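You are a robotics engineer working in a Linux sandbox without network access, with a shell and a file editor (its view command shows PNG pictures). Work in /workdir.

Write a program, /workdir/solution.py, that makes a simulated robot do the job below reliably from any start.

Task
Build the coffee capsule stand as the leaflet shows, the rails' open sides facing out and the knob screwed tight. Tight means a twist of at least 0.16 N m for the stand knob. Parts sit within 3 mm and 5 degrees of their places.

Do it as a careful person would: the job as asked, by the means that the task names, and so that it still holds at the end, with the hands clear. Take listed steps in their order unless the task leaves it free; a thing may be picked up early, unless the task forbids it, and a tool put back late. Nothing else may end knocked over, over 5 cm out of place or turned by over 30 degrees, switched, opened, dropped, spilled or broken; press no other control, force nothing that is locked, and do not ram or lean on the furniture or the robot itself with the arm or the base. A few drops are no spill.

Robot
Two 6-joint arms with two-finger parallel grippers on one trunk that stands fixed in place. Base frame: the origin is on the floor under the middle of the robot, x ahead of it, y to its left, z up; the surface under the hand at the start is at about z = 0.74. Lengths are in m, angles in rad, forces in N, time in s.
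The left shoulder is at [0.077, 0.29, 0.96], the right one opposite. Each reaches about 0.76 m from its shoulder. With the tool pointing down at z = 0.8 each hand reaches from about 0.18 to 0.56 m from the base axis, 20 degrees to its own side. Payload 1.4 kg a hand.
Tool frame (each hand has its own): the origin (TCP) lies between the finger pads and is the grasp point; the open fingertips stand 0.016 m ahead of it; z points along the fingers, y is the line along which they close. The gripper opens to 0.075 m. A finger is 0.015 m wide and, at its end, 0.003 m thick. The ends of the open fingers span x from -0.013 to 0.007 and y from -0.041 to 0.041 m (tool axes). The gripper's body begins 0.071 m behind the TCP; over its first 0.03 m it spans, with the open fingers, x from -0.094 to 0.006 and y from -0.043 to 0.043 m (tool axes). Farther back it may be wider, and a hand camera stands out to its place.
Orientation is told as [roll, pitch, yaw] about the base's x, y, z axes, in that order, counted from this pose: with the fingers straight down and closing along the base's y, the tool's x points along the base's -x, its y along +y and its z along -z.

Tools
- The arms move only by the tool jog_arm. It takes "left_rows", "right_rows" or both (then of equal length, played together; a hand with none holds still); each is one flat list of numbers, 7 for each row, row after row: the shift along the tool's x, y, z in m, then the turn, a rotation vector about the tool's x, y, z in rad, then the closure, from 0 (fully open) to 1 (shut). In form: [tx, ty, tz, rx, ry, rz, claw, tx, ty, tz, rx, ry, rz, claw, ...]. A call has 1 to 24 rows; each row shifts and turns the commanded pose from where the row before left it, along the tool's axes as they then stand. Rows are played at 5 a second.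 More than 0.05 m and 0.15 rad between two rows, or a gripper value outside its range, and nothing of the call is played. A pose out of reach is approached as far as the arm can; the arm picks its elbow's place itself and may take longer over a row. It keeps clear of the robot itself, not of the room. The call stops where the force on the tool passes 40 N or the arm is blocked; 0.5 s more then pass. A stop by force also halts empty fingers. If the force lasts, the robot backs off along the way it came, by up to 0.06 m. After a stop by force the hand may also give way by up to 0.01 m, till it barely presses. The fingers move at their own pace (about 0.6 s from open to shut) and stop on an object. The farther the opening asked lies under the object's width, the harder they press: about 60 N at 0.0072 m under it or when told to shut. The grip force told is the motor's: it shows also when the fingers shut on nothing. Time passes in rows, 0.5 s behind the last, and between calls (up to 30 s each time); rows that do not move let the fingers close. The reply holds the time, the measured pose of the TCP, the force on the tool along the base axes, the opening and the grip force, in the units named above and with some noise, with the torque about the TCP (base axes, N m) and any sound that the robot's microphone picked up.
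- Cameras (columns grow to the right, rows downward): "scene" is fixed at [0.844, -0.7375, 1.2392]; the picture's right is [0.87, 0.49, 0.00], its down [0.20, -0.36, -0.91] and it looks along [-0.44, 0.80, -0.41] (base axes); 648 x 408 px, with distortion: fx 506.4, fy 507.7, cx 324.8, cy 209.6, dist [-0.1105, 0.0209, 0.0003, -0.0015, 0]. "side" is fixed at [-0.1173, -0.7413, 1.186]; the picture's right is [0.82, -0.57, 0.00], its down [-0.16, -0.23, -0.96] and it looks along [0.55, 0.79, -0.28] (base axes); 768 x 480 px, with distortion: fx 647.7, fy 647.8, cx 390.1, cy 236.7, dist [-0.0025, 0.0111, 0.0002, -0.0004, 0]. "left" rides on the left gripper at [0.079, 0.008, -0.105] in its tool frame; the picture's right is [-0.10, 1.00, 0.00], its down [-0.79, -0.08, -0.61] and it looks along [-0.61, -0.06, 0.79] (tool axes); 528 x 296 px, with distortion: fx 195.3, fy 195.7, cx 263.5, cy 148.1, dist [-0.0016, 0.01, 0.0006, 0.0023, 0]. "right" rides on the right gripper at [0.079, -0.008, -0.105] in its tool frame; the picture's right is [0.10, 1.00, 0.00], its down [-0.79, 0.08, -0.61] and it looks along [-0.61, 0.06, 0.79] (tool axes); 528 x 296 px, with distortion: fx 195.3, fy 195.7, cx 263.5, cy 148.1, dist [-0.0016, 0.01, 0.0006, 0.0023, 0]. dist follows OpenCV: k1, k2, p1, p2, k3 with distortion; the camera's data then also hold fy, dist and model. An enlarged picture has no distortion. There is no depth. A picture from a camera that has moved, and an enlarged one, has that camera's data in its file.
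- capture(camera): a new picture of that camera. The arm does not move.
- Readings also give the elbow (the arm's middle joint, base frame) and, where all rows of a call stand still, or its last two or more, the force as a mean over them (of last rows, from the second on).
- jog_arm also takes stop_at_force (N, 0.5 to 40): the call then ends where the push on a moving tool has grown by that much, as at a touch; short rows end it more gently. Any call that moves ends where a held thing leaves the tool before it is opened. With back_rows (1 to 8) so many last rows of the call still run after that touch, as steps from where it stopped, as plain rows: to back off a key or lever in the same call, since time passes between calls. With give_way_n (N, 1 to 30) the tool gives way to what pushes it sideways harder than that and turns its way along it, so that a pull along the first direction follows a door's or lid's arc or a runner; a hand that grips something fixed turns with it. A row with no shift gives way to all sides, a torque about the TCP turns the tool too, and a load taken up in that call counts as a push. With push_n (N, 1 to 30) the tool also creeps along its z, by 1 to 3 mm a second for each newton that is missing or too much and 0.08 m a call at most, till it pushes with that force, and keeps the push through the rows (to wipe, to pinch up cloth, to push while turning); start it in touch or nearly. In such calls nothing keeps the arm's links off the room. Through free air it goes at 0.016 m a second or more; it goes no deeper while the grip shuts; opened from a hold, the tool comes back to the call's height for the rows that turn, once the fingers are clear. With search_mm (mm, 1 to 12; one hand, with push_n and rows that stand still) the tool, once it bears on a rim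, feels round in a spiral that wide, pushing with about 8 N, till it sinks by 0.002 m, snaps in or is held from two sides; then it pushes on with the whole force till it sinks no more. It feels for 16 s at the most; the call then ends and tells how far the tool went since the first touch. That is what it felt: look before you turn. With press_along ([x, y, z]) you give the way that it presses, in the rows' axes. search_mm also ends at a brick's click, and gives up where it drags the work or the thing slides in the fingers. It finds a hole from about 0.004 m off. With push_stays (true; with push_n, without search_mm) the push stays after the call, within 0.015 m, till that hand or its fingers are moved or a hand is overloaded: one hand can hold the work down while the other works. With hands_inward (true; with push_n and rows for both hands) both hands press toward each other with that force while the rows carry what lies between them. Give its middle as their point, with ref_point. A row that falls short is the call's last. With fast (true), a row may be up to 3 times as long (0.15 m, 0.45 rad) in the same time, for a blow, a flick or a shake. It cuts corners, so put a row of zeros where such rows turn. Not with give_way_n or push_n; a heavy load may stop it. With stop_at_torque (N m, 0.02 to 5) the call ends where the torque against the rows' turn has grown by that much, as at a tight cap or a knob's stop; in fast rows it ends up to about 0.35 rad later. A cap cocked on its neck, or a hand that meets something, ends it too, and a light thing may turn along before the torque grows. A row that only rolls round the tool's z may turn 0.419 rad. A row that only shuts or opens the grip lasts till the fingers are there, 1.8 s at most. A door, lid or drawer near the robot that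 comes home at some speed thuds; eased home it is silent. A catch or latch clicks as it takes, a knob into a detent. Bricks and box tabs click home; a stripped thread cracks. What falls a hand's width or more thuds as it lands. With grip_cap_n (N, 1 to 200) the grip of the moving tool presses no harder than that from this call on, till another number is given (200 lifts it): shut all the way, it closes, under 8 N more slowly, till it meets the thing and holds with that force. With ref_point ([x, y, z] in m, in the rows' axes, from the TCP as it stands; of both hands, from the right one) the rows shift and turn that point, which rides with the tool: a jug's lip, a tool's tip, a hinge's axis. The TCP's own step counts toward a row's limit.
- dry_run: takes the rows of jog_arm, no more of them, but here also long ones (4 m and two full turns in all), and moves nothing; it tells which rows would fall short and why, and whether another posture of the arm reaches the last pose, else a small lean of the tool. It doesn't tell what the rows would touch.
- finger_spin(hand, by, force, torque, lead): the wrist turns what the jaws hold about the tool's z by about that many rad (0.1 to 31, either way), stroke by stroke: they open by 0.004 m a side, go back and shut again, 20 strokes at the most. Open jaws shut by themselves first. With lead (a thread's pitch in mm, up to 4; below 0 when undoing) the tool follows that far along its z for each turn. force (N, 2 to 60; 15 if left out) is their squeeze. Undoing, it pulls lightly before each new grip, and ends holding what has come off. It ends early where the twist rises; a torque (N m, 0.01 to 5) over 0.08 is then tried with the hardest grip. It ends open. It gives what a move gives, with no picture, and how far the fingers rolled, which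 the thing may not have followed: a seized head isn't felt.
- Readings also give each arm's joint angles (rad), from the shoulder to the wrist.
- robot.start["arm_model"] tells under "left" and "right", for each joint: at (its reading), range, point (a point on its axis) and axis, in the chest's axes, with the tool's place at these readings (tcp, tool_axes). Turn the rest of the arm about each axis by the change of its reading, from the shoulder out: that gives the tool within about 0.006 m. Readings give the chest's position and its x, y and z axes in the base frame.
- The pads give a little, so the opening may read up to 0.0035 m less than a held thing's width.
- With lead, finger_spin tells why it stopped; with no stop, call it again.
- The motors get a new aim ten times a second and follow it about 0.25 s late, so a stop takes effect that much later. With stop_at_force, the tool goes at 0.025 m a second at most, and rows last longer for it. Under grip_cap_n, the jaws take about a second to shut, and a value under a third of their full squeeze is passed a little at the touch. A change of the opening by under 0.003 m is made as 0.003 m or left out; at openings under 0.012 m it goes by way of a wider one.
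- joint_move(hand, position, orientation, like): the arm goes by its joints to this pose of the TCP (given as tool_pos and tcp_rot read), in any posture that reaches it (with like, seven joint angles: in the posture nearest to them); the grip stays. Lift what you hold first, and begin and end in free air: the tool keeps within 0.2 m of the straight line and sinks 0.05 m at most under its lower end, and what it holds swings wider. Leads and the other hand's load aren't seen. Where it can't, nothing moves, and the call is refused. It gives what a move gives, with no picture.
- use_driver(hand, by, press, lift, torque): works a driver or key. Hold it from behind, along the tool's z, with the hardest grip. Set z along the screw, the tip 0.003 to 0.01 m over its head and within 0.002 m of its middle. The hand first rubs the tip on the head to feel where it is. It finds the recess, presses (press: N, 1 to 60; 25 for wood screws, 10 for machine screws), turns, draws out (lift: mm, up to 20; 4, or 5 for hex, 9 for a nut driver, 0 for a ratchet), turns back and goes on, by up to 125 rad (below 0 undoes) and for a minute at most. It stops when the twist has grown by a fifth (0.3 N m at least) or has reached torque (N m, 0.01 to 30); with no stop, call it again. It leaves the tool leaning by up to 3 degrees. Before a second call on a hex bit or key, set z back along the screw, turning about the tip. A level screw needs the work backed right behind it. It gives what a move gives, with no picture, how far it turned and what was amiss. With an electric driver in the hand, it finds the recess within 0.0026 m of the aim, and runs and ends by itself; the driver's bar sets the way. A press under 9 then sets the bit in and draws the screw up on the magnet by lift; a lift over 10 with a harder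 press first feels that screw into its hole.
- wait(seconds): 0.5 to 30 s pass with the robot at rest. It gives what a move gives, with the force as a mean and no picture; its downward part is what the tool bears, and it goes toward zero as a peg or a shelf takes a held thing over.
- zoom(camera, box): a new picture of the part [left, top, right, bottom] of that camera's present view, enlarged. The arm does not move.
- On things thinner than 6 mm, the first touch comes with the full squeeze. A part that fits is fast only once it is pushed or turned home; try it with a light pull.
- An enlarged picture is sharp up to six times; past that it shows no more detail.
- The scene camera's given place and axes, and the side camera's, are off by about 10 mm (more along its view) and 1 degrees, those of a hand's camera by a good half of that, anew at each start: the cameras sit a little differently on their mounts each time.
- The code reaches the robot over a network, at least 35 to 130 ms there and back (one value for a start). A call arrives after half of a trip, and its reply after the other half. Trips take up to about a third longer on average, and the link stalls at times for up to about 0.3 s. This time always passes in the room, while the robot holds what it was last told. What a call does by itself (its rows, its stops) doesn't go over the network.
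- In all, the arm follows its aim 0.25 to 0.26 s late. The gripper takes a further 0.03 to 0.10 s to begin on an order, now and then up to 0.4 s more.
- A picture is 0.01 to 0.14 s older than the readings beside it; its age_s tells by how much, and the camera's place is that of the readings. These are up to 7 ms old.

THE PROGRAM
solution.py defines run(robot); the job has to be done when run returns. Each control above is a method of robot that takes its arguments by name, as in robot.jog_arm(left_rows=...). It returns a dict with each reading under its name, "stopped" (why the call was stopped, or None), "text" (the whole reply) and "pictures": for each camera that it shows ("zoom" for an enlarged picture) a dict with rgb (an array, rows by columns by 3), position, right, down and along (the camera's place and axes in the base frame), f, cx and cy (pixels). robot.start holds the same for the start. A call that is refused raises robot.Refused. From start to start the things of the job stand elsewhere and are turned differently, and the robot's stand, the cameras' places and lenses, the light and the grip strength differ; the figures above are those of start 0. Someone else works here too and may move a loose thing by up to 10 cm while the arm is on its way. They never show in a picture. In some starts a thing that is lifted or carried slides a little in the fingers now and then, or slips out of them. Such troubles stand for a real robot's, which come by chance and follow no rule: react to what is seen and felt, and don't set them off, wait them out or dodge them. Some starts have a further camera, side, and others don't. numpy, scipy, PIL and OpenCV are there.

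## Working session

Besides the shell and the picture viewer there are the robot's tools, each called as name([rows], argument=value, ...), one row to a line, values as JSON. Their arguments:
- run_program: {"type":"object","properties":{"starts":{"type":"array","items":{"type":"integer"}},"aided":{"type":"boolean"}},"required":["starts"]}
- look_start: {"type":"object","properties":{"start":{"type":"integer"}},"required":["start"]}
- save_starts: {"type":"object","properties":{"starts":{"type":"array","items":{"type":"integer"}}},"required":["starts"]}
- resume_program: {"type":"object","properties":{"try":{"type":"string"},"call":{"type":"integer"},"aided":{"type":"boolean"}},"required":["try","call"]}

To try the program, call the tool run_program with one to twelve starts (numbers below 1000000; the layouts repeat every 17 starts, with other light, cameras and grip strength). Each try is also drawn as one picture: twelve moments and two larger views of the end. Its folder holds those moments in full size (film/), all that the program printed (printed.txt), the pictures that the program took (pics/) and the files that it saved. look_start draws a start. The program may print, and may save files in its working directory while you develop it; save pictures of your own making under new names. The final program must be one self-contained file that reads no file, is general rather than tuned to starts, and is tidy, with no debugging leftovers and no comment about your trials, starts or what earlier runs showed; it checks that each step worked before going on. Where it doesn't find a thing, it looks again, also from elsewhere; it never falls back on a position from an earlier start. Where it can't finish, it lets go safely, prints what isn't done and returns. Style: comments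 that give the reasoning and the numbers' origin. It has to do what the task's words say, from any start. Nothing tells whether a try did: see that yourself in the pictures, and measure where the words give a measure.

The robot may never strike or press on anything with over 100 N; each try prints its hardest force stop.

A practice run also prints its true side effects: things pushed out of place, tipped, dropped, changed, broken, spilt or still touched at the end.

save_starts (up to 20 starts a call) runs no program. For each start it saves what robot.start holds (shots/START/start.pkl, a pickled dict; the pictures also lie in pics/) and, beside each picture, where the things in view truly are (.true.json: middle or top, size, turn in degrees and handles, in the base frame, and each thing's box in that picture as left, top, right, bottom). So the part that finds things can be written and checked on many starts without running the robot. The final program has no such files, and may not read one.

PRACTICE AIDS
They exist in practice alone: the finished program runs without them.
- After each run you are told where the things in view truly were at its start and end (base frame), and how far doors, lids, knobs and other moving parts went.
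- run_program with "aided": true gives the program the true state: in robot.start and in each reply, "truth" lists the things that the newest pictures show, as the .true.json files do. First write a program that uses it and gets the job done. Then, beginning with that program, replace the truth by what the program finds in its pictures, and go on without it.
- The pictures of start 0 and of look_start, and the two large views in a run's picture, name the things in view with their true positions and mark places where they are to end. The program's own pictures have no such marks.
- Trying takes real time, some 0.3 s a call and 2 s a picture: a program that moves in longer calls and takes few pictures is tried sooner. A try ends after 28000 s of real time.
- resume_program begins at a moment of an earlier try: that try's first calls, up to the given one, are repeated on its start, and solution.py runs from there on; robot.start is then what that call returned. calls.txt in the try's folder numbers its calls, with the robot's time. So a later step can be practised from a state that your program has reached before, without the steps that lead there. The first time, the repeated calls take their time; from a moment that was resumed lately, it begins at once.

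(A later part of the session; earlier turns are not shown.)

```bash
cd /workdir/dev; ls -la; wc -l [a-h]_*.py dbg.py drop.py; cat drop.py; cat dbg.py
```

```text
total 316
drwxr-xr-x 4 agent agent  4096 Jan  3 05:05 .
drwxr-xr-x 9 agent agent  4096 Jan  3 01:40 ..
-rw-r--r-- 1 agent agent  1665 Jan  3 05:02 a_geom.py
-rw-r--r-- 1 agent agent  9001 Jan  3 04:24 b_shapes.py
-rw-r--r-- 1 agent agent 12341 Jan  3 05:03 c_vision.py
-rw-r--r-- 1 agent agent 68456 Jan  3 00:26 cal.pkl
-rw-r--r-- 1 agent agent 13102 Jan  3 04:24 d_arm.py
-rw-r--r-- 1 agent agent  6502 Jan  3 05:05 dbg.py
-rw-r--r-- 1 agent agent  2497 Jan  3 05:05 drop.py
-rw-r--r-- 1 agent agent  4740 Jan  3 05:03 dry.py
-rw-r--r-- 1 agent agent  1379 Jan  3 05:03 drydrop.py
-rw-r--r-- 1 agent agent 10509 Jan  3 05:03 e_bench.py
-rw-r--r-- 1 agent agent   289 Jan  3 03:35 ed.py
-rw-r--r-- 1 agent agent 11137 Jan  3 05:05 f_find.py
-rw-r--r-- 1 agent agent 16264 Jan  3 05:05 g_hands.py
-rw-r--r-- 1 agent agent 17281 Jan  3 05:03 h_job.py
-rw-r--r-- 1 agent agent  1719 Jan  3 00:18 k0.py
-rwxr-xr-x 1 agent agent   104 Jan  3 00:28 mk.sh
drwxr-xr-x 2 agent agent  4096 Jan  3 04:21 old12
drwxr-xr-x 2 agent agent  4096 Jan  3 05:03 old13
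-rw-r--r-- 1 agent agent  1762 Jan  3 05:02 rep.py
-rw-r--r-- 1 agent agent  1004 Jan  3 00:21 show.py
-rw-r--r-- 1 agent agent  3997 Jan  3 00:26 t1.py
-rw-r--r-- 1 agent agent   991 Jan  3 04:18 t10.py
-rw-r--r-- 1 agent agent  1516 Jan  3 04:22 t11.py
-rw-r--r-- 1 agent agent  1024 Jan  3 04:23 t12.py
-rw-r--r-- 1 agent agent   674 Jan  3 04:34 t13.py
-rw-r--r-- 1 agent agent   922 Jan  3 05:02 t14.py
-rw-r--r-- 1 agent agent  4520 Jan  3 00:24 t2.py
-rw-r--r-- 1 agent agent  1012 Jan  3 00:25 t3.py
-rw-r--r-- 1 agent agent  2654 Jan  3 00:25 t4.py
-rw-r--r-- 1 agent agent  1226 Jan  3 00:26 t5.py
-rw-r--r-- 1 agent agent   651 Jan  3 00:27 t6.py
-rw-r--r-- 1 agent agent  1284 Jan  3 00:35 t7.py
-rw-r--r-- 1 agent agent  2547 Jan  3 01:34 t8.py
-rw-r--r-- 1 agent agent   514 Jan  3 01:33 t9.py
-rw-r--r-- 1 agent agent  2956 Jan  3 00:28 x1.py
-rw-r--r-- 1 agent agent   739 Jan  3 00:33 x2.py
-rw-r--r-- 1 agent agent  2364 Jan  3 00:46 x3.py
-rw-r--r-- 1 agent agent  1698 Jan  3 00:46 x4.py
-rw-r--r-- 1 agent agent  2030 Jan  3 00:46 xs.py
    79 a_geom.py
   224 b_shapes.py
   248 c_vision.py
   276 d_arm.py
   217 e_bench.py
   192 f_find.py
   316 g_hands.py
   363 h_job.py
   108 dbg.py
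    51 drop.py
  2074 total

# ---- practice with parts let fall on purpose ----
LIMIT[:]=40,1500; Finder.ROUNDS=3
DONE=set(); SKIP=set(); TRIES={}
def truth_log(tag):
    with open('truth.pkl','ab') as f: pickle.dump((SPY.n,tag,SPY.truth),f)
_carry=Hands.carry
def carry(s,arm,goal):
    p=arm.load; rng=np.random.default_rng(int(abs(SPY.start['left_tool_pos'][0])*1e4)+s.parts.index(p))
    k0=int(abs(SPY.start['left_tool_pos'][1])*1e4)%3
    if p in DONE or (p in s.rails and s.rails.index(p)<k0): return _carry(s,arm,goal)
    DONE.add(p)
    if rng.random()<.25:
        aims=[arm.reading_for(T) for T in steps(arm.pose,raised(arm.pose,.025),.01,1)]; aims+=aims[-1:]*2; k=3; how='lift'
    else:
        s.lift(arm); aims=[]; last=arm.pose
        for T in s.route(arm,goal@inv(p.local)): aims+=[arm.reading_for(X) for X in steps(last,T,.036,.135)]; last=T
        k=min(len(aims),int(rng.choice([2,2,3,3,4,6]))); aims=(aims+aims[-1:]*2)[:k+2]; how=f'travel {k}'
    rows=[]
    for i,(A,B) in enumerate(itertools.pairwise([arm.aim,*aims])):
        d=inv(A)@B; rows+=[*d[:3,3],*rotvec(d[:3,:3]),1 if i<k else 1-(p.width+10)/75]
    arm.reply=SPY.jog_arm(**{arm.side+'_rows':[float(v) for v in rows]}); arm.aim=arm.read if arm.reply['stopped'] else aims[-1]; arm.gap=p.width+10
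    arm.play([arm.aim]*5); outside('scene',p.place*[1,1,0]+[0,0,.8],.45,'drop')
    print(f'[{SPY.n}] DROP',how,p.name,(p.place-s.board.place)/MM,'->',[x for x in tru(p.name.split()[0]) if p.name!='rail' or x[2]>5]); truth_log(p.name)
    raise Trouble('dropped')
Hands.carry=carry
_todo=Job.to_do
Job.to_do=lambda s:[p for p in _todo(s) if p not in SKIP]
_search=Finder.search
def search(s,p,*a,**k):
    try: _search(s,p,*a,**k)
    except Hopeless:
        if p not in s.parts: raise
        print(f'[{SPY.n}] NOT FOUND',p.name); SKIP.add(p); s.parts.remove(p); GONE.append(p); raise Next()
Finder.search=search; GONE=[]
class Next(Exception): pass
def bodies_of(s): return [s.board,s.foot,s.ring,s.black,*s.rails,s.cream,s.knob,s.left.hand,s.right.hand,s.left.camera,s.right.camera]
_hun=Finder.hunches
def hun(s,arm,view,part,lift):
    record(s,arm,[view],{part:None}); truth_log('hunch'); return _hun(s,arm,view,part,lift)
Finder.hunches=hun
_adv=Job.advance
def adv(s):
    p=s.to_do()[0]; TRIES[p]=TRIES.get(p,0)+1
    try: _adv(s)
    except Next: pass
    except Trouble as e:
        if "can't be taken" not in str(e): raise
        SKIP.add(p)
    if TRIES[p]>4 and not p.seat: SKIP.add(p); print('SKIP',p.name)
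Job.advance=adv


# ======================= development aids (not part of the final program) =======================
import os, time, pickle
np.set_printoptions(precision=2,suppress=True,linewidth=200)
import builtins
def print(*a,**k):
    with open('log.txt','a') as f: builtins.print(*a,**k,file=f)
SC=np.r_[[MM]*3,[DEG]*3]
class Abort(BaseException): pass
LIMIT=[6,1300]
class Spy:
    def __init__(s,r): s.r=r; s.start=r.start; s.Refused=r.Refused; s.n=0; s.bad=0; s.truth=r.start.get('truth'); s.t0=time.time()
    def __getattr__(s,name):
        def call(**k):
            if s.bad>LIMIT[0] or s.n>LIMIT[1]: raise Abort()
            s.n+=1; r=getattr(s.r,name)(**k)
            if r.get('truth'): s.truth=r['truth']
            if name!='zoom':
                x=[l for l in r['text'].split('\n') if not l.startswith(('left_','right_','chest','time_s','taken','head pan')) and 'joints allow' not in l and not l.startswith('stops so far')]
                if x: print(f'   [{s.n}] ',' | '.join(x)[:400])
            return r
        return call
def tru(word):
    return [(t['centre'],t.get('yaw'),t.get('tilt')) for t in SPY.truth or [] if word in t['name']]
def draw(view,traces):
    im=(255*(view.rgb/255.)**.8).astype(np.uint8)
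    for t in traces:
        if t.view is view:
            for p,h in zip(t.pixels,t.hits()):
                x,y=np.round(p).astype(int)
                if 0<=x<im.shape[1] and 0<=y<im.shape[0]: im[y,x]=(0,255,255) if h else (255,0,255)
    return im
def snap(traces,tag=''):
    V=list(dict.fromkeys(t.view for t in traces)); os.makedirs('d',exist_ok=True)
    if V:
        im=np.hstack([draw(v,traces) for v in V]); cv2.putText(im,f'{SPY.n} {tag}',(4,290),0,.5,(255,255,0),1); cv2.imwrite(f'd/{SPY.n:04d}{tag}.png',im[...,::-1])
def outside(cam,X,size,tag):
    p=SPY.start['pictures'].get(cam)
    if p is None: return
    c=apply(inv(campose0(p)),X); K=np.array([[p['f'],0,p['cx']],[0,p['fy'],p['cy']],[0,0,1]])
    (u,v)=cv2.projectPoints(c[None],np.zeros(3),np.zeros(3),K,np.array(p['dist'],float))[0].ravel(); r=size/2*p['f']/c[2]; h,w=p['rgb'].shape[:2]
    try: im=SPY.zoom(camera=cam,box=[max(0,u-r),max(0,v-r),min(w,u+r),min(h,v+r)])['pictures']['zoom']['rgb'].copy()
    except SPY.Refused: return
    os.makedirs('d',exist_ok=True); cv2.putText(im,f'{SPY.n} {tag}',(4,20),0,.6,(255,255,0),1); cv2.imwrite(f'd/o{SPY.n:04d}{tag}.png',im[...,::-1])
campose0=camera_pose

import traceback
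np.set_printoptions(precision=1)
def st(arm): return f"{arm.side[0]} lead {arm.lead[:3]/MM} gap {arm.opening:.1f}"
def ps(p): return f'{p.name} {p.place/MM} tilt {tilt_of(p.pose)/DEG:.1f} yaw {bearing_of(p.pose[:3,0])/DEG:.0f}' if p.known else p.name+' lost'
def spy(cls,name,after):
    f=getattr(cls,name)
    def g(s,*a,**k):
        t=time.process_time(); r=f(s,*a,**k); x=after(s,r,*a); t=time.process_time()-t
        if x: print(f'[{SPY.n}] {name}',' '.join(str(x).split()),f'({t:.0f}s)' if t>2 else '')
        return r
    setattr(cls,name,g)
_meas=Bench.measure
def bodies_of(s): return [s.board,*s.parts,s.left.hand,s.right.hand,s.left.camera,s.right.camera]
def record(s,arm,views,parts):
    B=bodies_of(s)
    with open('states.pkl','ab') as f: pickle.dump(dict(n=SPY.n,arm=arm.side,views=len(views),state=[(b.local,B.index(b.parent) if b.parent else None) for b in B],parts={B.index(p):d for p,d in parts.items()},
        load=[a.load and B.index(a.load) for a in s.arms],read=arm.read,err=arm.error.at(arm.read),opening=[a.opening for a in s.arms]),f)
def meas(s,arm,views,parts):
    record(s,arm,views,parts); T=arm.pose; P={p:p.local for p in parts or {}}; tr=_meas(s,arm,views,parts); snap(tr)
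    names=list(dict.fromkeys(x.body for x in tr if x.body.name!='holder')); d=lambda a,b:'%.1f/%.1f'%(norm(offset(a,b)[:3])/MM,norm(offset(a,b)[3:])/DEG)
    print(f'  [{SPY.n}] look',arm.side[0],d(T,arm.pose),' '.join(f"{'*'*(b is arm.load)}{b.name[:5]}:{100*share_met(tr,b):.0f}"+(f'({d(P[b],b.local)})' if b in P else '') for b in names))
    if arm.load and 'swivel' in [f.name for f in traceback.extract_stack()]: print(f'[{SPY.n}] in hand lean {lean_of(inv(arm.load.local))/DEG:.0f} pad {apply(inv(arm.load.local),PAD)/MM} met {share_met(tr,arm.load):.2f}')
    return tr
Bench.measure=meas
def note(s,view,part,traces,merit):
    print(f'  [{SPY.n}] try',ps(part),f'{merit:.2f}',len(traces[0].points) if traces else 0)
    if merit>.7: snap(traces,f'c{merit*100:.0f}')
Finder.note=note
spy(Finder,'first_fix',lambda s,r,arm,*a:f'{r} {offset(arm.read,arm.pose)/SC} mat {arm.mat_colour}')
spy(Bench,'find_mount',lambda s,r,arm:f'{r} {offset(arm.told_mount,arm.camera.local)/SC}')
spy(Finder,'find_board',lambda s,r:f'{s.board.place/MM}')
spy(Finder,'search',lambda s,r,p,*a:ps(p))
spy(Hands,'plan',lambda s,r,p,*a:f'{p.name} '+(f'{r[0].side} lean {lean_of(r[1])/DEG:.0f} from {wrap(heading_of(p.pose@r[1]))/DEG:.0f} to {r[2].name} {wrap(heading_of(r[2].pose@r[1]))/DEG:.0f}' if r else 'NONE'))
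spy(Hands,'grasp',lambda s,r,arm,p,h:st(arm)+f' off {offset(h,inv(p.local))/SC}')
spy(Hands,'lower',lambda s,r,arm,*a:f'{r/MM:.1f} '+st(arm))
spy(Job,'start_thread',lambda s,r,arm,*a:f'{s.knob.local[2,3]/MM:.1f}')
spy(Job,'find_stand',lambda s,r:ps(s.foot))
spy(Hands,'put_aside',lambda s,r,arm:'.')
spy(Hands,'swivel',lambda s,r,arm:f'lean {lean_of(inv(arm.load.local))/DEG:.0f} pad {apply(inv(arm.load.local),PAD)/MM}')
spy(Hands,'landing',lambda s,r,arm,*a:f'{(r[:3,3]-s.board.place)/MM} tilt {tilt_of(r)/DEG:.0f} in hand {lean_of(inv(arm.load.local))/DEG:.0f}')
spy(Job,'turn_carousel',lambda s,r,arm,a:f'{a/DEG:.0f} '+st(arm))
spy(Job,'twist_read',lambda s,r,arm:f'{r} lead {arm.lead[5]/DEG:.1f} h {heading_of(arm.pose)/DEG:.1f} at {(s.knob.place-s.foot.place)/MM} F {arm.value("ft_force")}')
spy(Job,'tighten',lambda s,r,arm,f:f'{r} {s.twist:.2f} friction {f}')
spy(Job,'inspect',lambda s,r,arm,p=None:ps(p) if p else 'stand')
_bi=Job.sits_in
def bi(s,p,seat):
    r=_bi(s,p,seat); d=offset(seat.pose,p.pose)
    if r or (norm(d[:3])<.02 and (p in s.rails or abs(d[5])<(.8 if p is s.cream else .27))): print(f'[{SPY.n}] sits',p.name,r,d/SC)
    return r
Job.sits_in=bi
_ti=Trouble.__init__
def ti(s,*a):
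    SPY.bad+=1; _ti(s,*a); print(f'[{SPY.n}] TROUBLE',*a,'<'.join(f.name for f in traceback.extract_stack()[-2:4:-1] if f.name!='g')[:90])
Trouble.__init__=ti
_run=run
def run(robot):
    global SPY
    SPY=Spy(robot)
    try: _run(SPY)
    except Abort: print('ABORT')
    finally: print('cpu %.0f wall %.0f'%(time.process_time(),time.time()-SPY.t0))
```

```bash
cd /workdir/dev; cat h_job.py
```

```text
# ---------------------------------------------------------------------------
# The job, in the leaflet's order
# ---------------------------------------------------------------------------

RUNNING_GRIP = 18       # N; the knob slips in it at about 0.2 N m, which spares the thread
TIGHT = 0.16            # N m, from the task
ENOUGH = 1.3 * TIGHT    # as measured, which is uncertain by about 0.03 N m


class Job(Hands):
    def __init__(self, robot):
        super().__init__(robot)
        self.twist = 0.0

    def seats(self, part):
        """Where the part may go. A rail's open side, its -x, faces away from the rod."""
        if part in self.rails:
            slots = [Body("slot", None, frame(R=R) @ frame([-SLOT_RADIUS, 0, PLATE + RAIL_HALF]), self.black)
                     for R in turned(0, 90)]
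            return [s for s in slots if not any(r.seat and norm(r.place - s.place) < 0.02 for r in self.rails)]
        height = {self.ring: RING_SEAT, self.black: BLACK_SEAT, self.cream: CREAM_SEAT, self.knob: KNOB_START}[part]
        if part is self.cream:
            return [Body("seat", None, upright(height * UP, bearing_of(self.black.local[:3, 0]) + k * np.pi / 2),
                         self.foot) for k in range(4)]
        return [Body("seat", None, frame(height * UP, R), self.foot) for R in turned(0, 30)]

    def sits_in(self, part, seat):
        """Within the task's 3 mm and 5 degrees, less a margin for the measurement."""
        miss = offset(seat.pose, part.pose)
        if part is self.knob:
            return self.on_rod(part) and (miss[2] < -1 * MM or tilt_of(part.pose) < 4.5 * DEG)
        if self.on_rod(part):
            miss[:2] = 0
        if part in (self.ring, self.black):
            miss[3:] = tilt_of(part.pose), 0, 0
        return norm(miss[:3]) < 2.5 * MM and norm(miss[3:]) < 4.5 * DEG

    def build_in(self, part):
        """Counts the part as built in, if it is in one of its seats."""
        part.seat = None
        seat = next((s for s in self.seats(part) if self.sits_in(part, s)), None)
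        if seat:
            self.suppose(part, seat)
        else:
            part.put(part.pose)
        return seat is not None

    def suppose(self, part, seat):
        """Takes the part to be right in the seat; on the rod it keeps its turn, the knob its height."""
        part.put(part.pose, seat.parent)
        local = seat.local if part in self.rails else frame(seat.local[:3, 3], part.local[:3, :3])
        part.seat, part.local = seat, frame(part.local[2, 3] * UP) if part is self.knob else local

    def inspect(self, arm, part=None):
        """From a hand's width off, checks the stand, its rails and the part that was just let go."""
        heading, height = arm.toward(self.foot.place), 0.235 if part is self.cream or self.cream.seat else 0.175
        views = [frame(self.foot.place - back * level(heading) + height * UP, attitude(heading, 18 * DEG))
                 for back in (0.1, 0.13, 0.16, 0.2)]
        self.travel(arm, next((T for T in views if arm.slack(T) > 0.015), views[-1]))
        arm.grip(WIDE_OPEN)
        if part:
            part.seat = None
            self.suppose(part, min(self.seats(part), key=lambda s: norm(s.place - part.place)))
        if part is None or part in self.rails:
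            # Loaded on one side, the black disc rocks by up to 3 degrees and takes the rails along.
            loose = {p: 3 * doubt for p, doubt in self.looseness().items()}
            try:
                self.sight(arm, self.top(), loose[self.top()], others=loose, least=0.45)
            except Trouble:
                self.foot.lose()
                raise
        checked = {rail: spread(1, 0.5, 1, 2) for rail in self.rails if rail.seat}
        if part:
            checked[part] = spread(2 if part in self.rails else 0.2, 3, 2, 5)
        if checked:
            main = part or min(checked, key=lambda r: norm(r.place - arm.camera.place))
            closer = np.vstack([p.outline for p in (checked if main in self.rails else [main])])
            traces = self.sight(arm, main, checked[main], closer, self.looseness() | checked, least=-1)
            for p in checked:
                hidden = p is not part and sum(len(t.points) for t in traces if t.body is p) < 60
                if not (hidden or share_met(traces, p) > 0.55) or not self.build_in(p):
                    p.lose()
        for p in checked:
            if not p.seat:
                raise Trouble(f"the {p.name} is not in its seat")

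    def top(self):
        """What the stand is best told by."""
        return next((disc for disc in (self.cream, self.black) if disc.seat), self.foot)

    def find_stand(self):
        top = self.top()
        probe, local = Part(top.name, top.shape, top.colour, top.rests), frame() if top is self.foot else top.local
        probe.last_pose = (self.board.pose if self.foot.last_pose is None else self.foot.last_pose) @ local
        self.search(probe, self.busy, height=local[2, 3])
        self.foot.put(upright([*probe.place[:2], BOARD_Z], bearing_of((probe.pose @ inv(local))[:3, 0])))
        loose = self.looseness() | {self.foot: spread(3, 0.01, 0.01, 0.01)}
        self.sight(self.busy, top, loose[top], others=loose, least=0.45)

    def arc(self, T, angle):
        """Poses that take T round the rod."""
        rod = self.foot.place
        return [upright(rod, a) @ frame(-rod) @ T for a in np.linspace(0, angle, int(abs(angle) / 0.125) + 2)[1:]]

    def swept_slot(self):
        """Where a rail is left, so that the next slot, a quarter turn on, faces the right arm."""
        heading = self.right.toward(self.foot.place) - 45 * DEG
        return upright(self.foot.place + BLACK_SEAT * UP, heading) @ frame([-SLOT_RADIUS, 0, PLATE + RAIL_HALF])

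    def turn_carousel(self, arm, angle):
        """The black disc runs on its bearing, so a rail in its slot serves as a crank."""
        arm.relax()
        arm.move(*self.arc(raised(arm.pose, -2 * MM), angle))
        self.black.local = upright((0, 0, 0), angle) @ self.black.local

    def bring_slot_round(self):
        """Takes a rail that is already in and turns the carousel on by it, as far as a hand can."""
        for angle, rail in itertools.product(np.array([-70, -45, -25]) * DEG, [r for r in self.rails if r.seat]):
            plan = self.plan(rail, [Body("slot", None, self.arc(rail.pose, angle)[-1])], 0)
            if plan:
                arm, hold, _ = plan
                self.grasp(arm, rail, hold)
                self.turn_carousel(arm, angle)
                self.let_go(arm)
                self.rise(arm)
                return self.inspect(arm, rail)
        raise Trouble("no free slot can be reached")

    def mount(self, part):
        """One try at getting the part from where it lies into its seat."""
        part.last_pose = part.pose
        goals, depth, also = self.seats(part), TAB, []
        if part in (self.ring, self.black):
            # These two are on the rod once they are past its shoulder, 10 mm under its top.
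            for goal in goals:
                goal.local[2, 3] = ROD_TOP - 0.018
        if part not in self.rails:
            depth = ROD_TOP - goals[0].local[2, 3]
        elif len(goals) > 1:
            also = [self.swept_slot()]
        rise = depth + 0.02
        plan = self.plan(part, goals, rise, also)
        if not plan and also:
            also, plan = [], self.plan(part, goals, rise)
        if not plan:
            return self.make_reachable(part)
        arm, hold, goal = plan
        self.grasp(arm, part, hold)
        self.carry(arm, raised(goal.pose, rise))
        if part is self.knob:
            self.start_thread(arm, goal, depth)
            return self.screw(arm)
        sag = self.insert(arm, goal, depth)
        if also:
            self.turn_carousel(arm, wrap(bearing_of(also[0][:3, 0]) - bearing_of(goal.pose[:3, 0])))
        if part in (self.ring, self.black):
            self.slide_down(arm, sag)
        else:
            self.let_go(arm)
        self.rise(arm)
        self.inspect(arm, part)

    def slide_down(self, arm, sag):
        """Leads the part down till the rod nears the gripper's body, 73 mm behind the pads.

        From there the rod guides it to its seat.
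        """
        part = arm.load
        height = ROD_TOP - part.grip[2] - min(0.07 / np.cos(lean_of(arm.pose)), 0.1)
        yaw = bearing_of(part.pose[:3, 0])
        while height < ROD_TOP - 0.02:
            goal = upright(self.foot.place + height * UP, yaw)
            T = goal @ inv(part.local)
            if arm.slack(T) > 0.005 and self.clearance(arm, T, [part, self.foot], part.width + TAKE_GAP) > 6 * MM:
                self.lower(arm, goal, sag, 0.012)
                break
            height += 0.005
        self.let_go(arm, TAKE_GAP)
        part.put(upright(part.place, yaw))

    def make_reachable(self, part):
        """No one hold serves both ends, so either the part or its seat has to be moved first."""
        in_holder = any(norm((part.place - holder.place)[:2]) < 5 * MM for holder in self.holders)
        if part in self.rails and in_holder and tilt_of(part.pose) < 10 * DEG:
            return self.bring_slot_round()
        picks = self.picks(part, self.makeshift_holds(part))
        if not picks:
            raise Trouble(f"the {part.name} can't be taken where it lies")
        _, arm, hold = picks[0]
        self.grasp(arm, part, hold)
        self.put_aside(arm)
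        if tilt_of(part.pose) > 5 * DEG:
            part.lose()

    # -- the knob --

    def knob_grip(self, heading, lean):
        return frame([*self.foot.place[:2], self.knob.place[2]]) @ hold_on(self.knob, heading, lean)

    def stroke_for(self, arm):
        """(half the stroke, lean): the widest turn about the rod that the leaning hand can make.

        An upright hand, which finger_spin would need, seldom reaches the top of the rod.
        """
        middle = arm.toward(self.foot.place)
        away = [self.knob, self.foot, self.cream, self.other(arm).hand, self.other(arm).wrist]
        for half, lean in itertools.product(np.arange(55, 14, -5) * DEG, np.array([35, 40, 45, 50]) * DEG):
            ends = [self.knob_grip(middle + k * half, lean) for k in (-1, 0, 1)]
            if all(arm.slack(T) > 0.02 and self.clearance(arm, T, away) > 0.008 for T in ends):
                return half, lean
        return 0, 0

    def twist_read(self, arm):
        """The torque against a clockwise turn, with the wrist's own friction in it."""
        return float(arm.value("torque")[2])

    def sight_knob(self, arm):
        self.sight(arm, self.knob, spread(0.2, 1, 0.5, 0.01), others=self.looseness())

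    def leave_knob(self, arm):
        self.let_go(arm, 12)
        self.knob.put(frame([*self.foot.place[:2], self.knob.place[2]]), self.foot)

    def start_thread(self, arm, goal, depth):
        """Sets the knob on the stud and turns it in the same grip, till it withstands a light pull."""
        for _ in range(3):
            self.insert(arm, goal, depth)
            T = frame([*self.foot.place[:2], self.knob.place[2]], goal.pose[:3, :3]) @ inv(self.knob.local)
            way = [T, *itertools.takewhile(lambda T: arm.slack(T) > 0.01, self.arc(T, -60 * DEG))]
            arm.move(*[arm.linkage.pressing(T, 1.5) for T in way])
            arm.move(arm.linkage.pressing(way[-1], -2.5))
            caught = self.knob.place[2] < BOARD_Z + ROD_TOP + 1 * MM
            if caught:
                self.leave_knob(arm)
                return self.rise(arm)
            arm.move(raised(T, 0.015))
        raise Trouble("the knob's thread does not catch")

    def screw(self, arm):
        """Runs the knob down stroke by stroke, about six turns of a 1 mm thread, then tightens it."""
        arm = max(self.arms, key=lambda a: (self.stroke_for(a)[0], -self.stroke_for(a)[1], a is arm))
        (half, lean), middle = self.stroke_for(arm), arm.toward(self.foot.place)
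        if not half:
            raise Trouble("no hand can turn the knob")
        arm.grip(self.knob.width + 12)
        self.travel(arm, raised(self.knob_grip(middle, lean), 0.025))
        # A look at both ends of the stroke, so that the hand circles the rod without pulling at it.
        for turn, height in ((0, 0.025), (0, 0), (-half, 0)):
            arm.move(*self.arc(raised(self.knob_grip(middle, lean), height), turn), speed=0.06)
            self.sight_knob(arm)
        heights, running = [], []
        while len(heights) < 9 or heights[-9] - heights[-1] > 0.5 * MM:
            arm.move(*self.arc(self.knob_grip(heading_of(arm.pose), lean), wrap(middle + half - heading_of(arm.pose))))
            self.sight_knob(arm)
            heights.append(self.knob.local[2, 3])
            arm.settle(self.knob_grip(middle + half, lean), across=1 * MM)
            self.close_on(arm, self.knob, RUNNING_GRIP)
            # Near the seat the stroke goes in pieces, to end soon after the twist has risen.
            near = heights[-1] < KNOB_SEAT + 1.2 * MM
            way = [arm.linkage.pressing(T, 0.7) for T in self.arc(self.knob_grip(middle + half, lean), -2 * half)]
            for piece in np.array_split(way, min(8, len(way)) if near else 1):
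                arm.move(*piece, rest=2)
                running.append(self.twist_read(arm))
                if near and running[-1] > 0.14 and self.tighten(arm, np.clip(np.median(running), 0.04, 0.1)):
                    self.leave_knob(arm)
                    self.rise(arm)
                    return self.inspect(arm, self.knob)
            self.leave_knob(arm)
        raise Trouble("the knob does not run down its thread")

    def tighten(self, arm, friction):
        """Winds the soft wrist up a little at a time, to nearly twice the twist asked for.

        The hand presses down meanwhile, or the foot would turn on the mat at about 0.3 N m.
        friction is what the torque read while the knob ran free.
        """
        arm.relax()
        arm.grip(0, 55)
        T, twists, wanted = arm.pose, [0.0, 0.0], 1.8 * TIGHT
        while len(twists) < 30 and min(twists[-2:]) < wanted and arm.slack(T) > 0.01:
            T = self.arc(T, -max(wanted + 0.08 - twists[-1], 0) / Linkage.STIFFNESS[-1])[-1]
            arm.move(arm.linkage.pressing(T, 4), speed=0.04, rest=3)
            twists.append(self.twist_read(arm) - friction)
        self.twist = max(min(pair) for pair in itertools.pairwise(twists))
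        arm.relax()
        arm.grip(0, RUNNING_GRIP)
        return self.twist > ENOUGH

    # -- the whole --

    def to_do(self):
        return [p for p in self.parts[1:] if not p.seat or (p is self.knob and self.twist < ENOUGH)]

    def advance(self):
        """Finds what is lost, then goes at the first part that is not yet built in."""
        part = self.to_do()[0]
        if not self.foot.known:
            self.find_stand()
        # Large things first: once known, their hubs and rims can't be taken for the small ones.
        for lost in sorted(self.parts, key=lambda p: -p.shape.radius):
            if not lost.known:
                near_stand = lost.last_pose is not None and norm((lost.last_pose[:3, 3] - self.foot.place)[:2]) < 0.05
                self.search(lost, self.busy, [seat.pose for seat in self.seats(lost)[:3] if near_stand])
        if not self.build_in(part):
            self.mount(part)
        elif part is self.knob:
            part.seat = None
            self.screw(self.busy)

    def empty(self, arm):
        """What is well down the rod, or on its thread, is let go there; all else is put aside."""
        part = arm.load
        if arm.holding:
            depth = {self.ring: 0.015, self.black: 0.015, self.knob: 0.002}.get(part, np.inf)
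            if self.on_rod(part) and part.place[2] < BOARD_Z + ROD_TOP - depth:
                self.let_go(arm)
            else:
                with contextlib.suppress(Trouble):
                    self.put_aside(arm)
        if arm.holding:
            self.lower(arm, raised(part.pose, -0.25), arm.lead, 0.01)
            self.let_go(arm)
        if part:
            part.lose()
            arm.load = None
        self.rise(arm)

    def recover(self):
        """Empties the hand, checks the stand and forgets the part, so that it is looked for afresh."""
        self.empty(self.busy)
        for part in self.to_do()[:1]:
            part.lose()
        if self.foot.known:
            self.inspect(self.busy)

    def build(self):
        self.find_board()
        troubled = False
        for _ in range(30):
            try:
                if troubled:
                    self.recover()
                    troubled = False
                if not self.to_do():
                    return
                self.advance()
            except Trouble as trouble:
                print(f"Trying again: {trouble}.")
                troubled = True
        raise Trouble("too many tries have failed")


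def run(robot):
    job = Job(robot)
    try:
        job.build()
        print(f"The stand is built; the knob took {job.twist:.2f} N m.")
    except (Trouble, Hopeless) as trouble:
        print(f"Stopped, as {trouble}. Not done: " + ", ".join(p.name for p in job.to_do()))
    for arm in job.arms:
        job.park(arm)
```

```bash
cd /workdir/dev; cat g_hands.py
```

```text
# ---------------------------------------------------------------------------
# Taking parts, carrying them and putting them down
# ---------------------------------------------------------------------------

FIRM_GRIP, RAIL_GRIP = 45, 30       # N; the rails' walls are thin
SWIVEL_GRIP = 8                     # N; lets a rail pivot between the pads, but not slide
TAKE_GAP, LEAVE_GAP = 16, 8         # mm by which the open jaws are wider than the part
BEST_LEAN = 35 * DEG                # gives reach, and lets the rod pass far between the fingers
WORKING_LEANS = np.array([10, 20, 25, 30, 35, 40, 45, 50]) * DEG    # the camera sees the part's foot
GROUND_LEANS = np.array([-30, -20, 0, 20, 35, 44]) * DEG    # neither gripper nor camera meets the mat
END_FOR_END = frame(R=np.diag([1.0, -1.0, -1.0]))           # leaves a rail as it is
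# Between flat pads a part can slide along them, and pivot about the line of the jaws.
IN_HAND = np.array([2.5 * MM, 0.7 * MM, 2.5 * MM, 1.5 * DEG, 6 * DEG, 1.5 * DEG])


def hold_on(part, heading, lean):
    """The tool's pose in the part's frame."""
    R = attitude(heading, lean)
    return frame(part.grip - R @ PAD, R)


def swung(T, angle):
    """T leaning farther by angle, about the line through the pads."""
    return T @ frame(PAD, rot([0, -angle, 0])) @ frame(-PAD)


class Hands(Finder):
    # -- planning --

    def strain(self, arm, T):
        """How awkward a pose is: near the end of reach, or with the wrist turned or bent far."""
        slack = arm.slack(T)
        if slack < 0.012:
            return np.inf
        return (0.01 / slack + wrap(heading_of(T) - arm.toward(T[:3, 3])) ** 2 / 4
                + (lean_of(T) - BEST_LEAN) ** 2 + 4 * T[2, 1] ** 2)

    def room_at(self, arm, part, T, gap):
        """The hand's clearance at T from all but the part and the other arm, which will make way."""
        return self.clearance(arm, T, [part, self.room[0], self.other(arm).hand, self.other(arm).wrist], gap)

    def over_ground(self, arm, T, gap):
        room = self.room[0]
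        cloud = np.vstack([hand_shape(gap).cloud, arm.wrist.shape.cloud])
        return room.shape.distance(apply(inv(room.pose) @ T, cloud)).min()

    def picks(self, part, holds):
        """(cost, arm, hold) for those of the (cost, hold) that can be had, the cheapest first."""
        picks, gap = [], part.width + TAKE_GAP
        for arm, (cost, hold) in itertools.product(self.arms, holds):
            T = part.pose @ hold
            cost += self.strain(arm, raised(T, 0.04)) if T[2, 2] < -0.5 else np.inf
            if cost < np.inf:
                # The grip may go up to 3 mm higher, to keep twice the arm's jitter off the board.
                lack = max(0, 2 * MM - self.over_ground(arm, T, gap))
                T = raised(T, lack)
                room = self.room_at(arm, part, T, gap) if lack < 3 * MM and arm.slack(T) > 0.008 else 0
                if room > 2 * MM:
                    picks.append((cost + 3 * MM / room, arm, inv(part.pose) @ T))
        return sorted(picks, key=lambda pick: pick[0])

    def plan(self, part, goals, rise, also=()):
        """(arm, hold, goal) to take the part to rise over one of the goals, or None.

        also lists further poses of the part that the same hold has to reach.
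        """
        headings = np.arange(0, 360, 180 if part in self.rails else 15) * DEG
        holds = [(0, hold_on(part, heading, lean)) for heading in headings for lean in WORKING_LEANS]
        best, least, gap = None, np.inf, part.width + LEAVE_GAP
        for cost, arm, hold in self.picks(part, holds):
            cost += sum(self.strain(arm, T @ hold) for T in also)
            for goal in goals if cost < least else ():
                total, end = cost + self.strain(arm, raised(goal.pose, rise) @ hold), raised(goal.pose @ hold, 4 * MM)
                if total < least and min(self.room_at(arm, part, end, gap), self.over_ground(arm, end, gap)) > 3 * MM:
                    best, least = (arm, hold, goal), total
        return best

    def makeshift_holds(self, part):
        """(cost, hold) from all sides: the cheaper, the nearer to upright the part can be set down."""
        leans = np.arange(-175, 180, 10) * DEG
        if part not in self.rails:
            return [(3 * np.min(wrap(lean - GROUND_LEANS) ** 2), hold_on(part, heading, lean))
                    for heading in np.arange(0, 360, 15) * DEG for lean in leans]
        # A rail can be swivelled if its open side is toward the camera, which must clear the mat.
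        holds = []
        for end, slide, heading, lean in itertools.product((frame(), END_FOR_END), (12, 0, -14), (0, np.pi), leans):
            swivels = heading == 0 and -70 * DEG < lean < (80 + 0.6 * slide) * DEG
            holds.append((5 * (not swivels) - slide / 50, end @ raised(hold_on(part, heading, lean), slide * MM)))
        return holds

    def landing(self, arm, leans, swings=(0,)):
        """A pose at which the load rests on a free patch of the mat, near the front if possible.

        The hand has the first of the leans that serves, and room to swing by each of swings.
        """
        part, spots = arm.load, grid(np.arange(-0.15, 0.07, 0.03), np.arange(-0.12, 0.29, 0.03))
        obstacles = np.vstack([apply(b.pose, b.shape.cloud) for b in self.things() if b is not part])
        room = norm((self.board.place + spots)[:, None, :2] - obstacles[:, :2]).min(1)
        costs = 2 * norm(spots - [-0.11, 0, 0]) + 0.08 / (room + 0.001)
        for lean in leans:
            options = []
            for k, turn in itertools.product(np.flatnonzero(room > 0.035), np.arange(-90, 91, 30) * DEG):
                place = self.board.place + spots[k]
                pose = part.resting(place, attitude(arm.toward(place) + turn, lean) @ part.local[:3, :3])
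                options.append((costs[k] + self.strain(arm, pose @ inv(part.local)), pose))
            for cost, pose in sorted(options, key=lambda option: option[0]):
                hands = [swung(pose @ inv(part.local), swing) for swing in swings]
                if (cost < np.inf and (self.ground(apply(pose, 1.2 * part.shape.cloud)) == BOARD_Z).all()
                        and all(min(arm.slack(T), arm.slack(raised(T, 0.03))) > 0.012 for T in hands)
                        and self.room_at(arm, None, pose @ inv(part.local), None) > 0.012
                        and all(self.room_at(arm, part, T, part.width + LEAVE_GAP) > 0.012 for T in hands)):
                    return pose
        raise Trouble(f"there is no room to put the {part.name} down")

    # -- doing --

    def sight(self, arm, part, doubt=IN_HAND, closer=None, others=None, least=0.65):
        """Measures the part anew; other parts ({part: spread}) may have shifted as well.

        The enlarged picture shows the part, or else the points given as closer. At least
        that share of its edges has to be met. A poor fit is taken as the start of a new one,
        since it may have brought other edges into view.
        """
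        parts = {**(others or {}), part: doubt}
        bodies = [arm.hand, *parts]
        views = [arm.picture(), arm.picture(part.outline if closer is None else closer)]
        best, traces = [b.local for b in bodies], None
        for _ in range(3):
            tried = self.measure(arm, views, parts)
            if share_met(tried, part) > least:
                best, traces, least = [b.local for b in bodies], tried, share_met(tried, part) + 0.05
            if least > 0.9:
                break
        for body, local in zip(bodies, best):
            body.local = local
        if traces is None:
            raise Trouble(f"the {part.name} is not where it should be")
        self.learn(arm, traces)
        return traces

    def close_on(self, arm, part, force):
        arm.grip(0, force)
        part.put(part.pose, arm.hand)
        part.seat, arm.load = None, part
        self.check_grip(arm)

    def check_grip(self, arm):
        if not arm.holding:
            raise Trouble(f"the {arm.load.name} is not in the fingers")

    def grasp(self, arm, part, hold):
        """The part is looked at twice on the way in, as someone may have moved it meanwhile."""
        arm.grip(part.width + TAKE_GAP)
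        # Between tall neighbours the hand goes down in stages, and finds its bearings at each.
        stages = [raised(part.pose @ hold, 0.04)]
        while self.room_at(arm, part, stages[0], None) < 0.012 and arm.slack(raised(stages[0], 0.04)) > 0.012:
            stages.insert(0, raised(stages[0], 0.04))
        self.travel(arm, stages[0])
        for here, there in itertools.pairwise(stages):
            self.look(arm)
            arm.settle(here, across=2 * MM, height=5 * MM)
            arm.shift(offset(here, there), rest=1)
        tilt = 0.7 if tilt_of(part.pose) < 3 * DEG else 5
        self.sight(arm, part, spread(3, 1, tilt, 4))
        arm.move(raised(part.pose @ hold, 0.02), raised(part.pose @ hold, 7 * MM), speed=0.06)
        self.sight(arm, part, spread(2, 1, tilt, 2))
        arm.settle(part.pose @ hold, across=1 * MM, height=0.8 * MM)
        self.close_on(arm, part, RAIL_GRIP if part in self.rails else FIRM_GRIP)

    def on_rod(self, part):
        """This near the axis and under the rod's top, a part can only have the rod in its hole."""
        x, y, z = part.place - self.foot.place
        return part not in self.rails and np.hypot(x, y) < 0.012 and z < ROD_TOP

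    def lift(self, arm):
        """Straight up, out of a holder or a slot, or off the rod."""
        over_rod = BOARD_Z + ROD_TOP + 0.015 - arm.load.place[2]
        self.rise(arm, over_rod if self.on_rod(arm.load) else min(0.025, over_rod))
        self.check_grip(arm)
        if self.on_rod(arm.load):
            raise Trouble(f"the {arm.load.name} does not come off the rod")

    def carry(self, arm, goal):
        self.lift(arm)
        self.sight(arm, arm.load)
        self.travel(arm, goal @ inv(arm.load.local))
        self.check_grip(arm)

    def lower(self, arm, goal, sag, stride=5 * MM):
        """Takes the load down to goal, or till it bears with about 3 N. Returns the height left.

        sag is the aim's lead in free air. The trim against friction is bounded, or it would
        wind up against the rod and drag the foot.
        """
        trim, bound = np.zeros(6), spread(2, 0, 0.5, 0.5)
        for _ in range(40):
            miss = offset(arm.pose, goal @ inv(arm.load.local))
            if miss[2] > -1 * MM or arm.lead[2] < sag[2] - 11 * MM:
                break
            step = miss + sag + trim - arm.lead
            step[2] = -np.clip(-miss[2], 3 * MM, stride)
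            trim = np.clip(trim + 0.4 * miss, -bound, bound)
            arm.shift(step)
            self.check_grip(arm)
        return arm.load.place[2] - goal[2, 3]

    def looseness(self):
        """How the stand may have shifted: the foot can slide, the discs can turn and rock."""
        discs = {disc: spread(0.1, 0.1, 0.7, 3) for disc in (self.black, self.cream) if disc.seat}
        return {self.foot: spread(0.7, 0.01, 0.01, 0.01)} | discs

    def sight_over(self, arm):
        """Measures the load together with the stand below it."""
        outline = arm.load.outline
        traces = self.sight(arm, arm.load, closer=np.vstack([outline, outline - 0.03 * UP]), others=self.looseness())
        stand = [t for t in traces if t.body.rides_on(self.foot)]
        if sum(len(t.points) for t in stand) > 60 and share_met(stand) < 0.4:
            raise Trouble("the stand is not where it was")

    def insert(self, arm, goal, depth):
        """Lines the load up over goal, which lies depth under the first touch, and lowers it in.

        Returns the sag, as lower takes it.
        """
        part = arm.load
        for _ in range(3):
            for height in (6 * MM, 3 * MM):
                self.sight_over(arm)
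                arm.settle(raised(goal.pose, depth + height) @ inv(part.local), apply(part.local, part.bottom))
            sag = arm.lead
            # The fits leave 0.4 to 0.5 mm, less than the arm's jitter: a part that stands on
            # an edge is stirred under a light push till it drops in.
            for radius in (4.5 * MM, 5.5 * MM, 7 * MM, None):
                if self.lower(arm, raised(goal.pose, -4 * MM), sag) < 5.5 * MM:
                    return sag
                if radius:
                    touch = raised(goal.pose, part.place[2] - goal.place[2]) @ inv(part.local)
                    arm.wriggle(nudged(arm.reading_for(touch), sag), radius)
            arm.move(raised(goal.pose, depth + 0.015) @ inv(part.local), speed=0.03)
        raise Trouble(f"the {part.name} does not go in")

    def let_go(self, arm, gap=LEAVE_GAP):
        part = arm.load
        arm.relax()
        part.put(part.pose)
        arm.load = None
        arm.grip(part.width + gap)

    def rise(self, arm, height=0.04):
        """Back up the way that the hand came down, as far as the arm allows."""
        ways = [T for T in steps(arm.pose, raised(arm.pose, height), 0.005, 1) if arm.slack(T) > 0.003]
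        if ways and height > 0:
            arm.move(ways[-1], speed=0.05)

    def swivel(self, arm):
        """Gives a rail that was picked up lying the usual hold.

        Its tab is pressed on the mat, which keeps it upright while the hand swings round it.
        """
        rail = arm.load
        lean = lean_of(inv(rail.local))
        stand = self.landing(arm, [lean], np.linspace(0, BEST_LEAN - lean, 5))
        self.travel(arm, raised(stand, 0.02) @ inv(rail.local))
        for _ in range(8):
            self.sight(arm, rail, 1.5 * IN_HAND)
            swing = np.clip(BEST_LEAN - lean_of(inv(rail.local)), -30 * DEG, 30 * DEG)
            if abs(swing) < 6 * DEG:
                return
            arm.settle(raised(stand, 6 * MM) @ inv(rail.local), across=3 * MM, height=2 * MM)
            self.lower(arm, raised(stand, -0.012), arm.lead)
            pose, T = rail.pose, arm.pose
            arm.grip(0, SWIVEL_GRIP)
            arm.move(*[arm.linkage.pressing(swung(T, angle), 4.5) for angle in np.linspace(0, swing, 8)], rest=2)
            rail.put(pose, arm.hand)
            arm.grip(0, RAIL_GRIP)
            arm.move(raised(arm.pose, 0.012))
        raise Trouble("the rail does not pivot in the fingers")

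    def into_holder(self, arm):
        rail = arm.load
        others = [p for p in self.parts if p.known and p is not rail]
        slots = [Body("slot", None, frame((12 * MM + RAIL_HALF) * UP), holder) for holder in self.holders
                 if all(norm((p.outline - holder.place)[:, :2]).min() > 0.035 for p in others)]
        for slot in sorted(slots, key=lambda s: self.strain(arm, s.pose @ inv(rail.local))):
            T = slot.pose @ inv(rail.local)
            if (min(arm.slack(T), arm.slack(raised(T, 0.03))) > 0.01
                    and self.room_at(arm, rail, T, rail.width + TAKE_GAP) > 4 * MM):
                self.travel(arm, raised(T, 0.03))
                return self.insert(arm, slot, TAB)
        raise Trouble("no free holder can be reached")

    def put_aside(self, arm):
        """Sets the load down as nearly upright as the hold allows, where it is easy to take again."""
        part = arm.load
        self.lift(arm)
        with contextlib.suppress(Trouble):
            self.sight(arm, part)
        if part in self.rails and apply(inv(part.local), PAD)[2] < 0:
            part.local = part.local @ END_FOR_END
        lean = lean_of(inv(part.local))
        if part in self.rails and part.local[1, 1] > 0 and abs(lean) < 92 * DEG:
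            if not 15 * DEG < lean < 50 * DEG:
                self.swivel(arm)
            self.into_holder(arm)
        else:
            if part in self.rails:
                lean = wrap(lean - np.pi / 2, np.pi)    # flat on the mat
            rest = self.landing(arm, sorted([np.clip(lean, *GROUND_LEANS[[0, -1]]), *GROUND_LEANS],
                                            key=lambda other: abs(wrap(other - lean))))
            self.travel(arm, raised(rest, 0.025) @ inv(part.local))
            self.look(arm)
            self.lower(arm, raised(rest, -2 * MM), arm.lead)
        self.let_go(arm)
        self.rise(arm)
```

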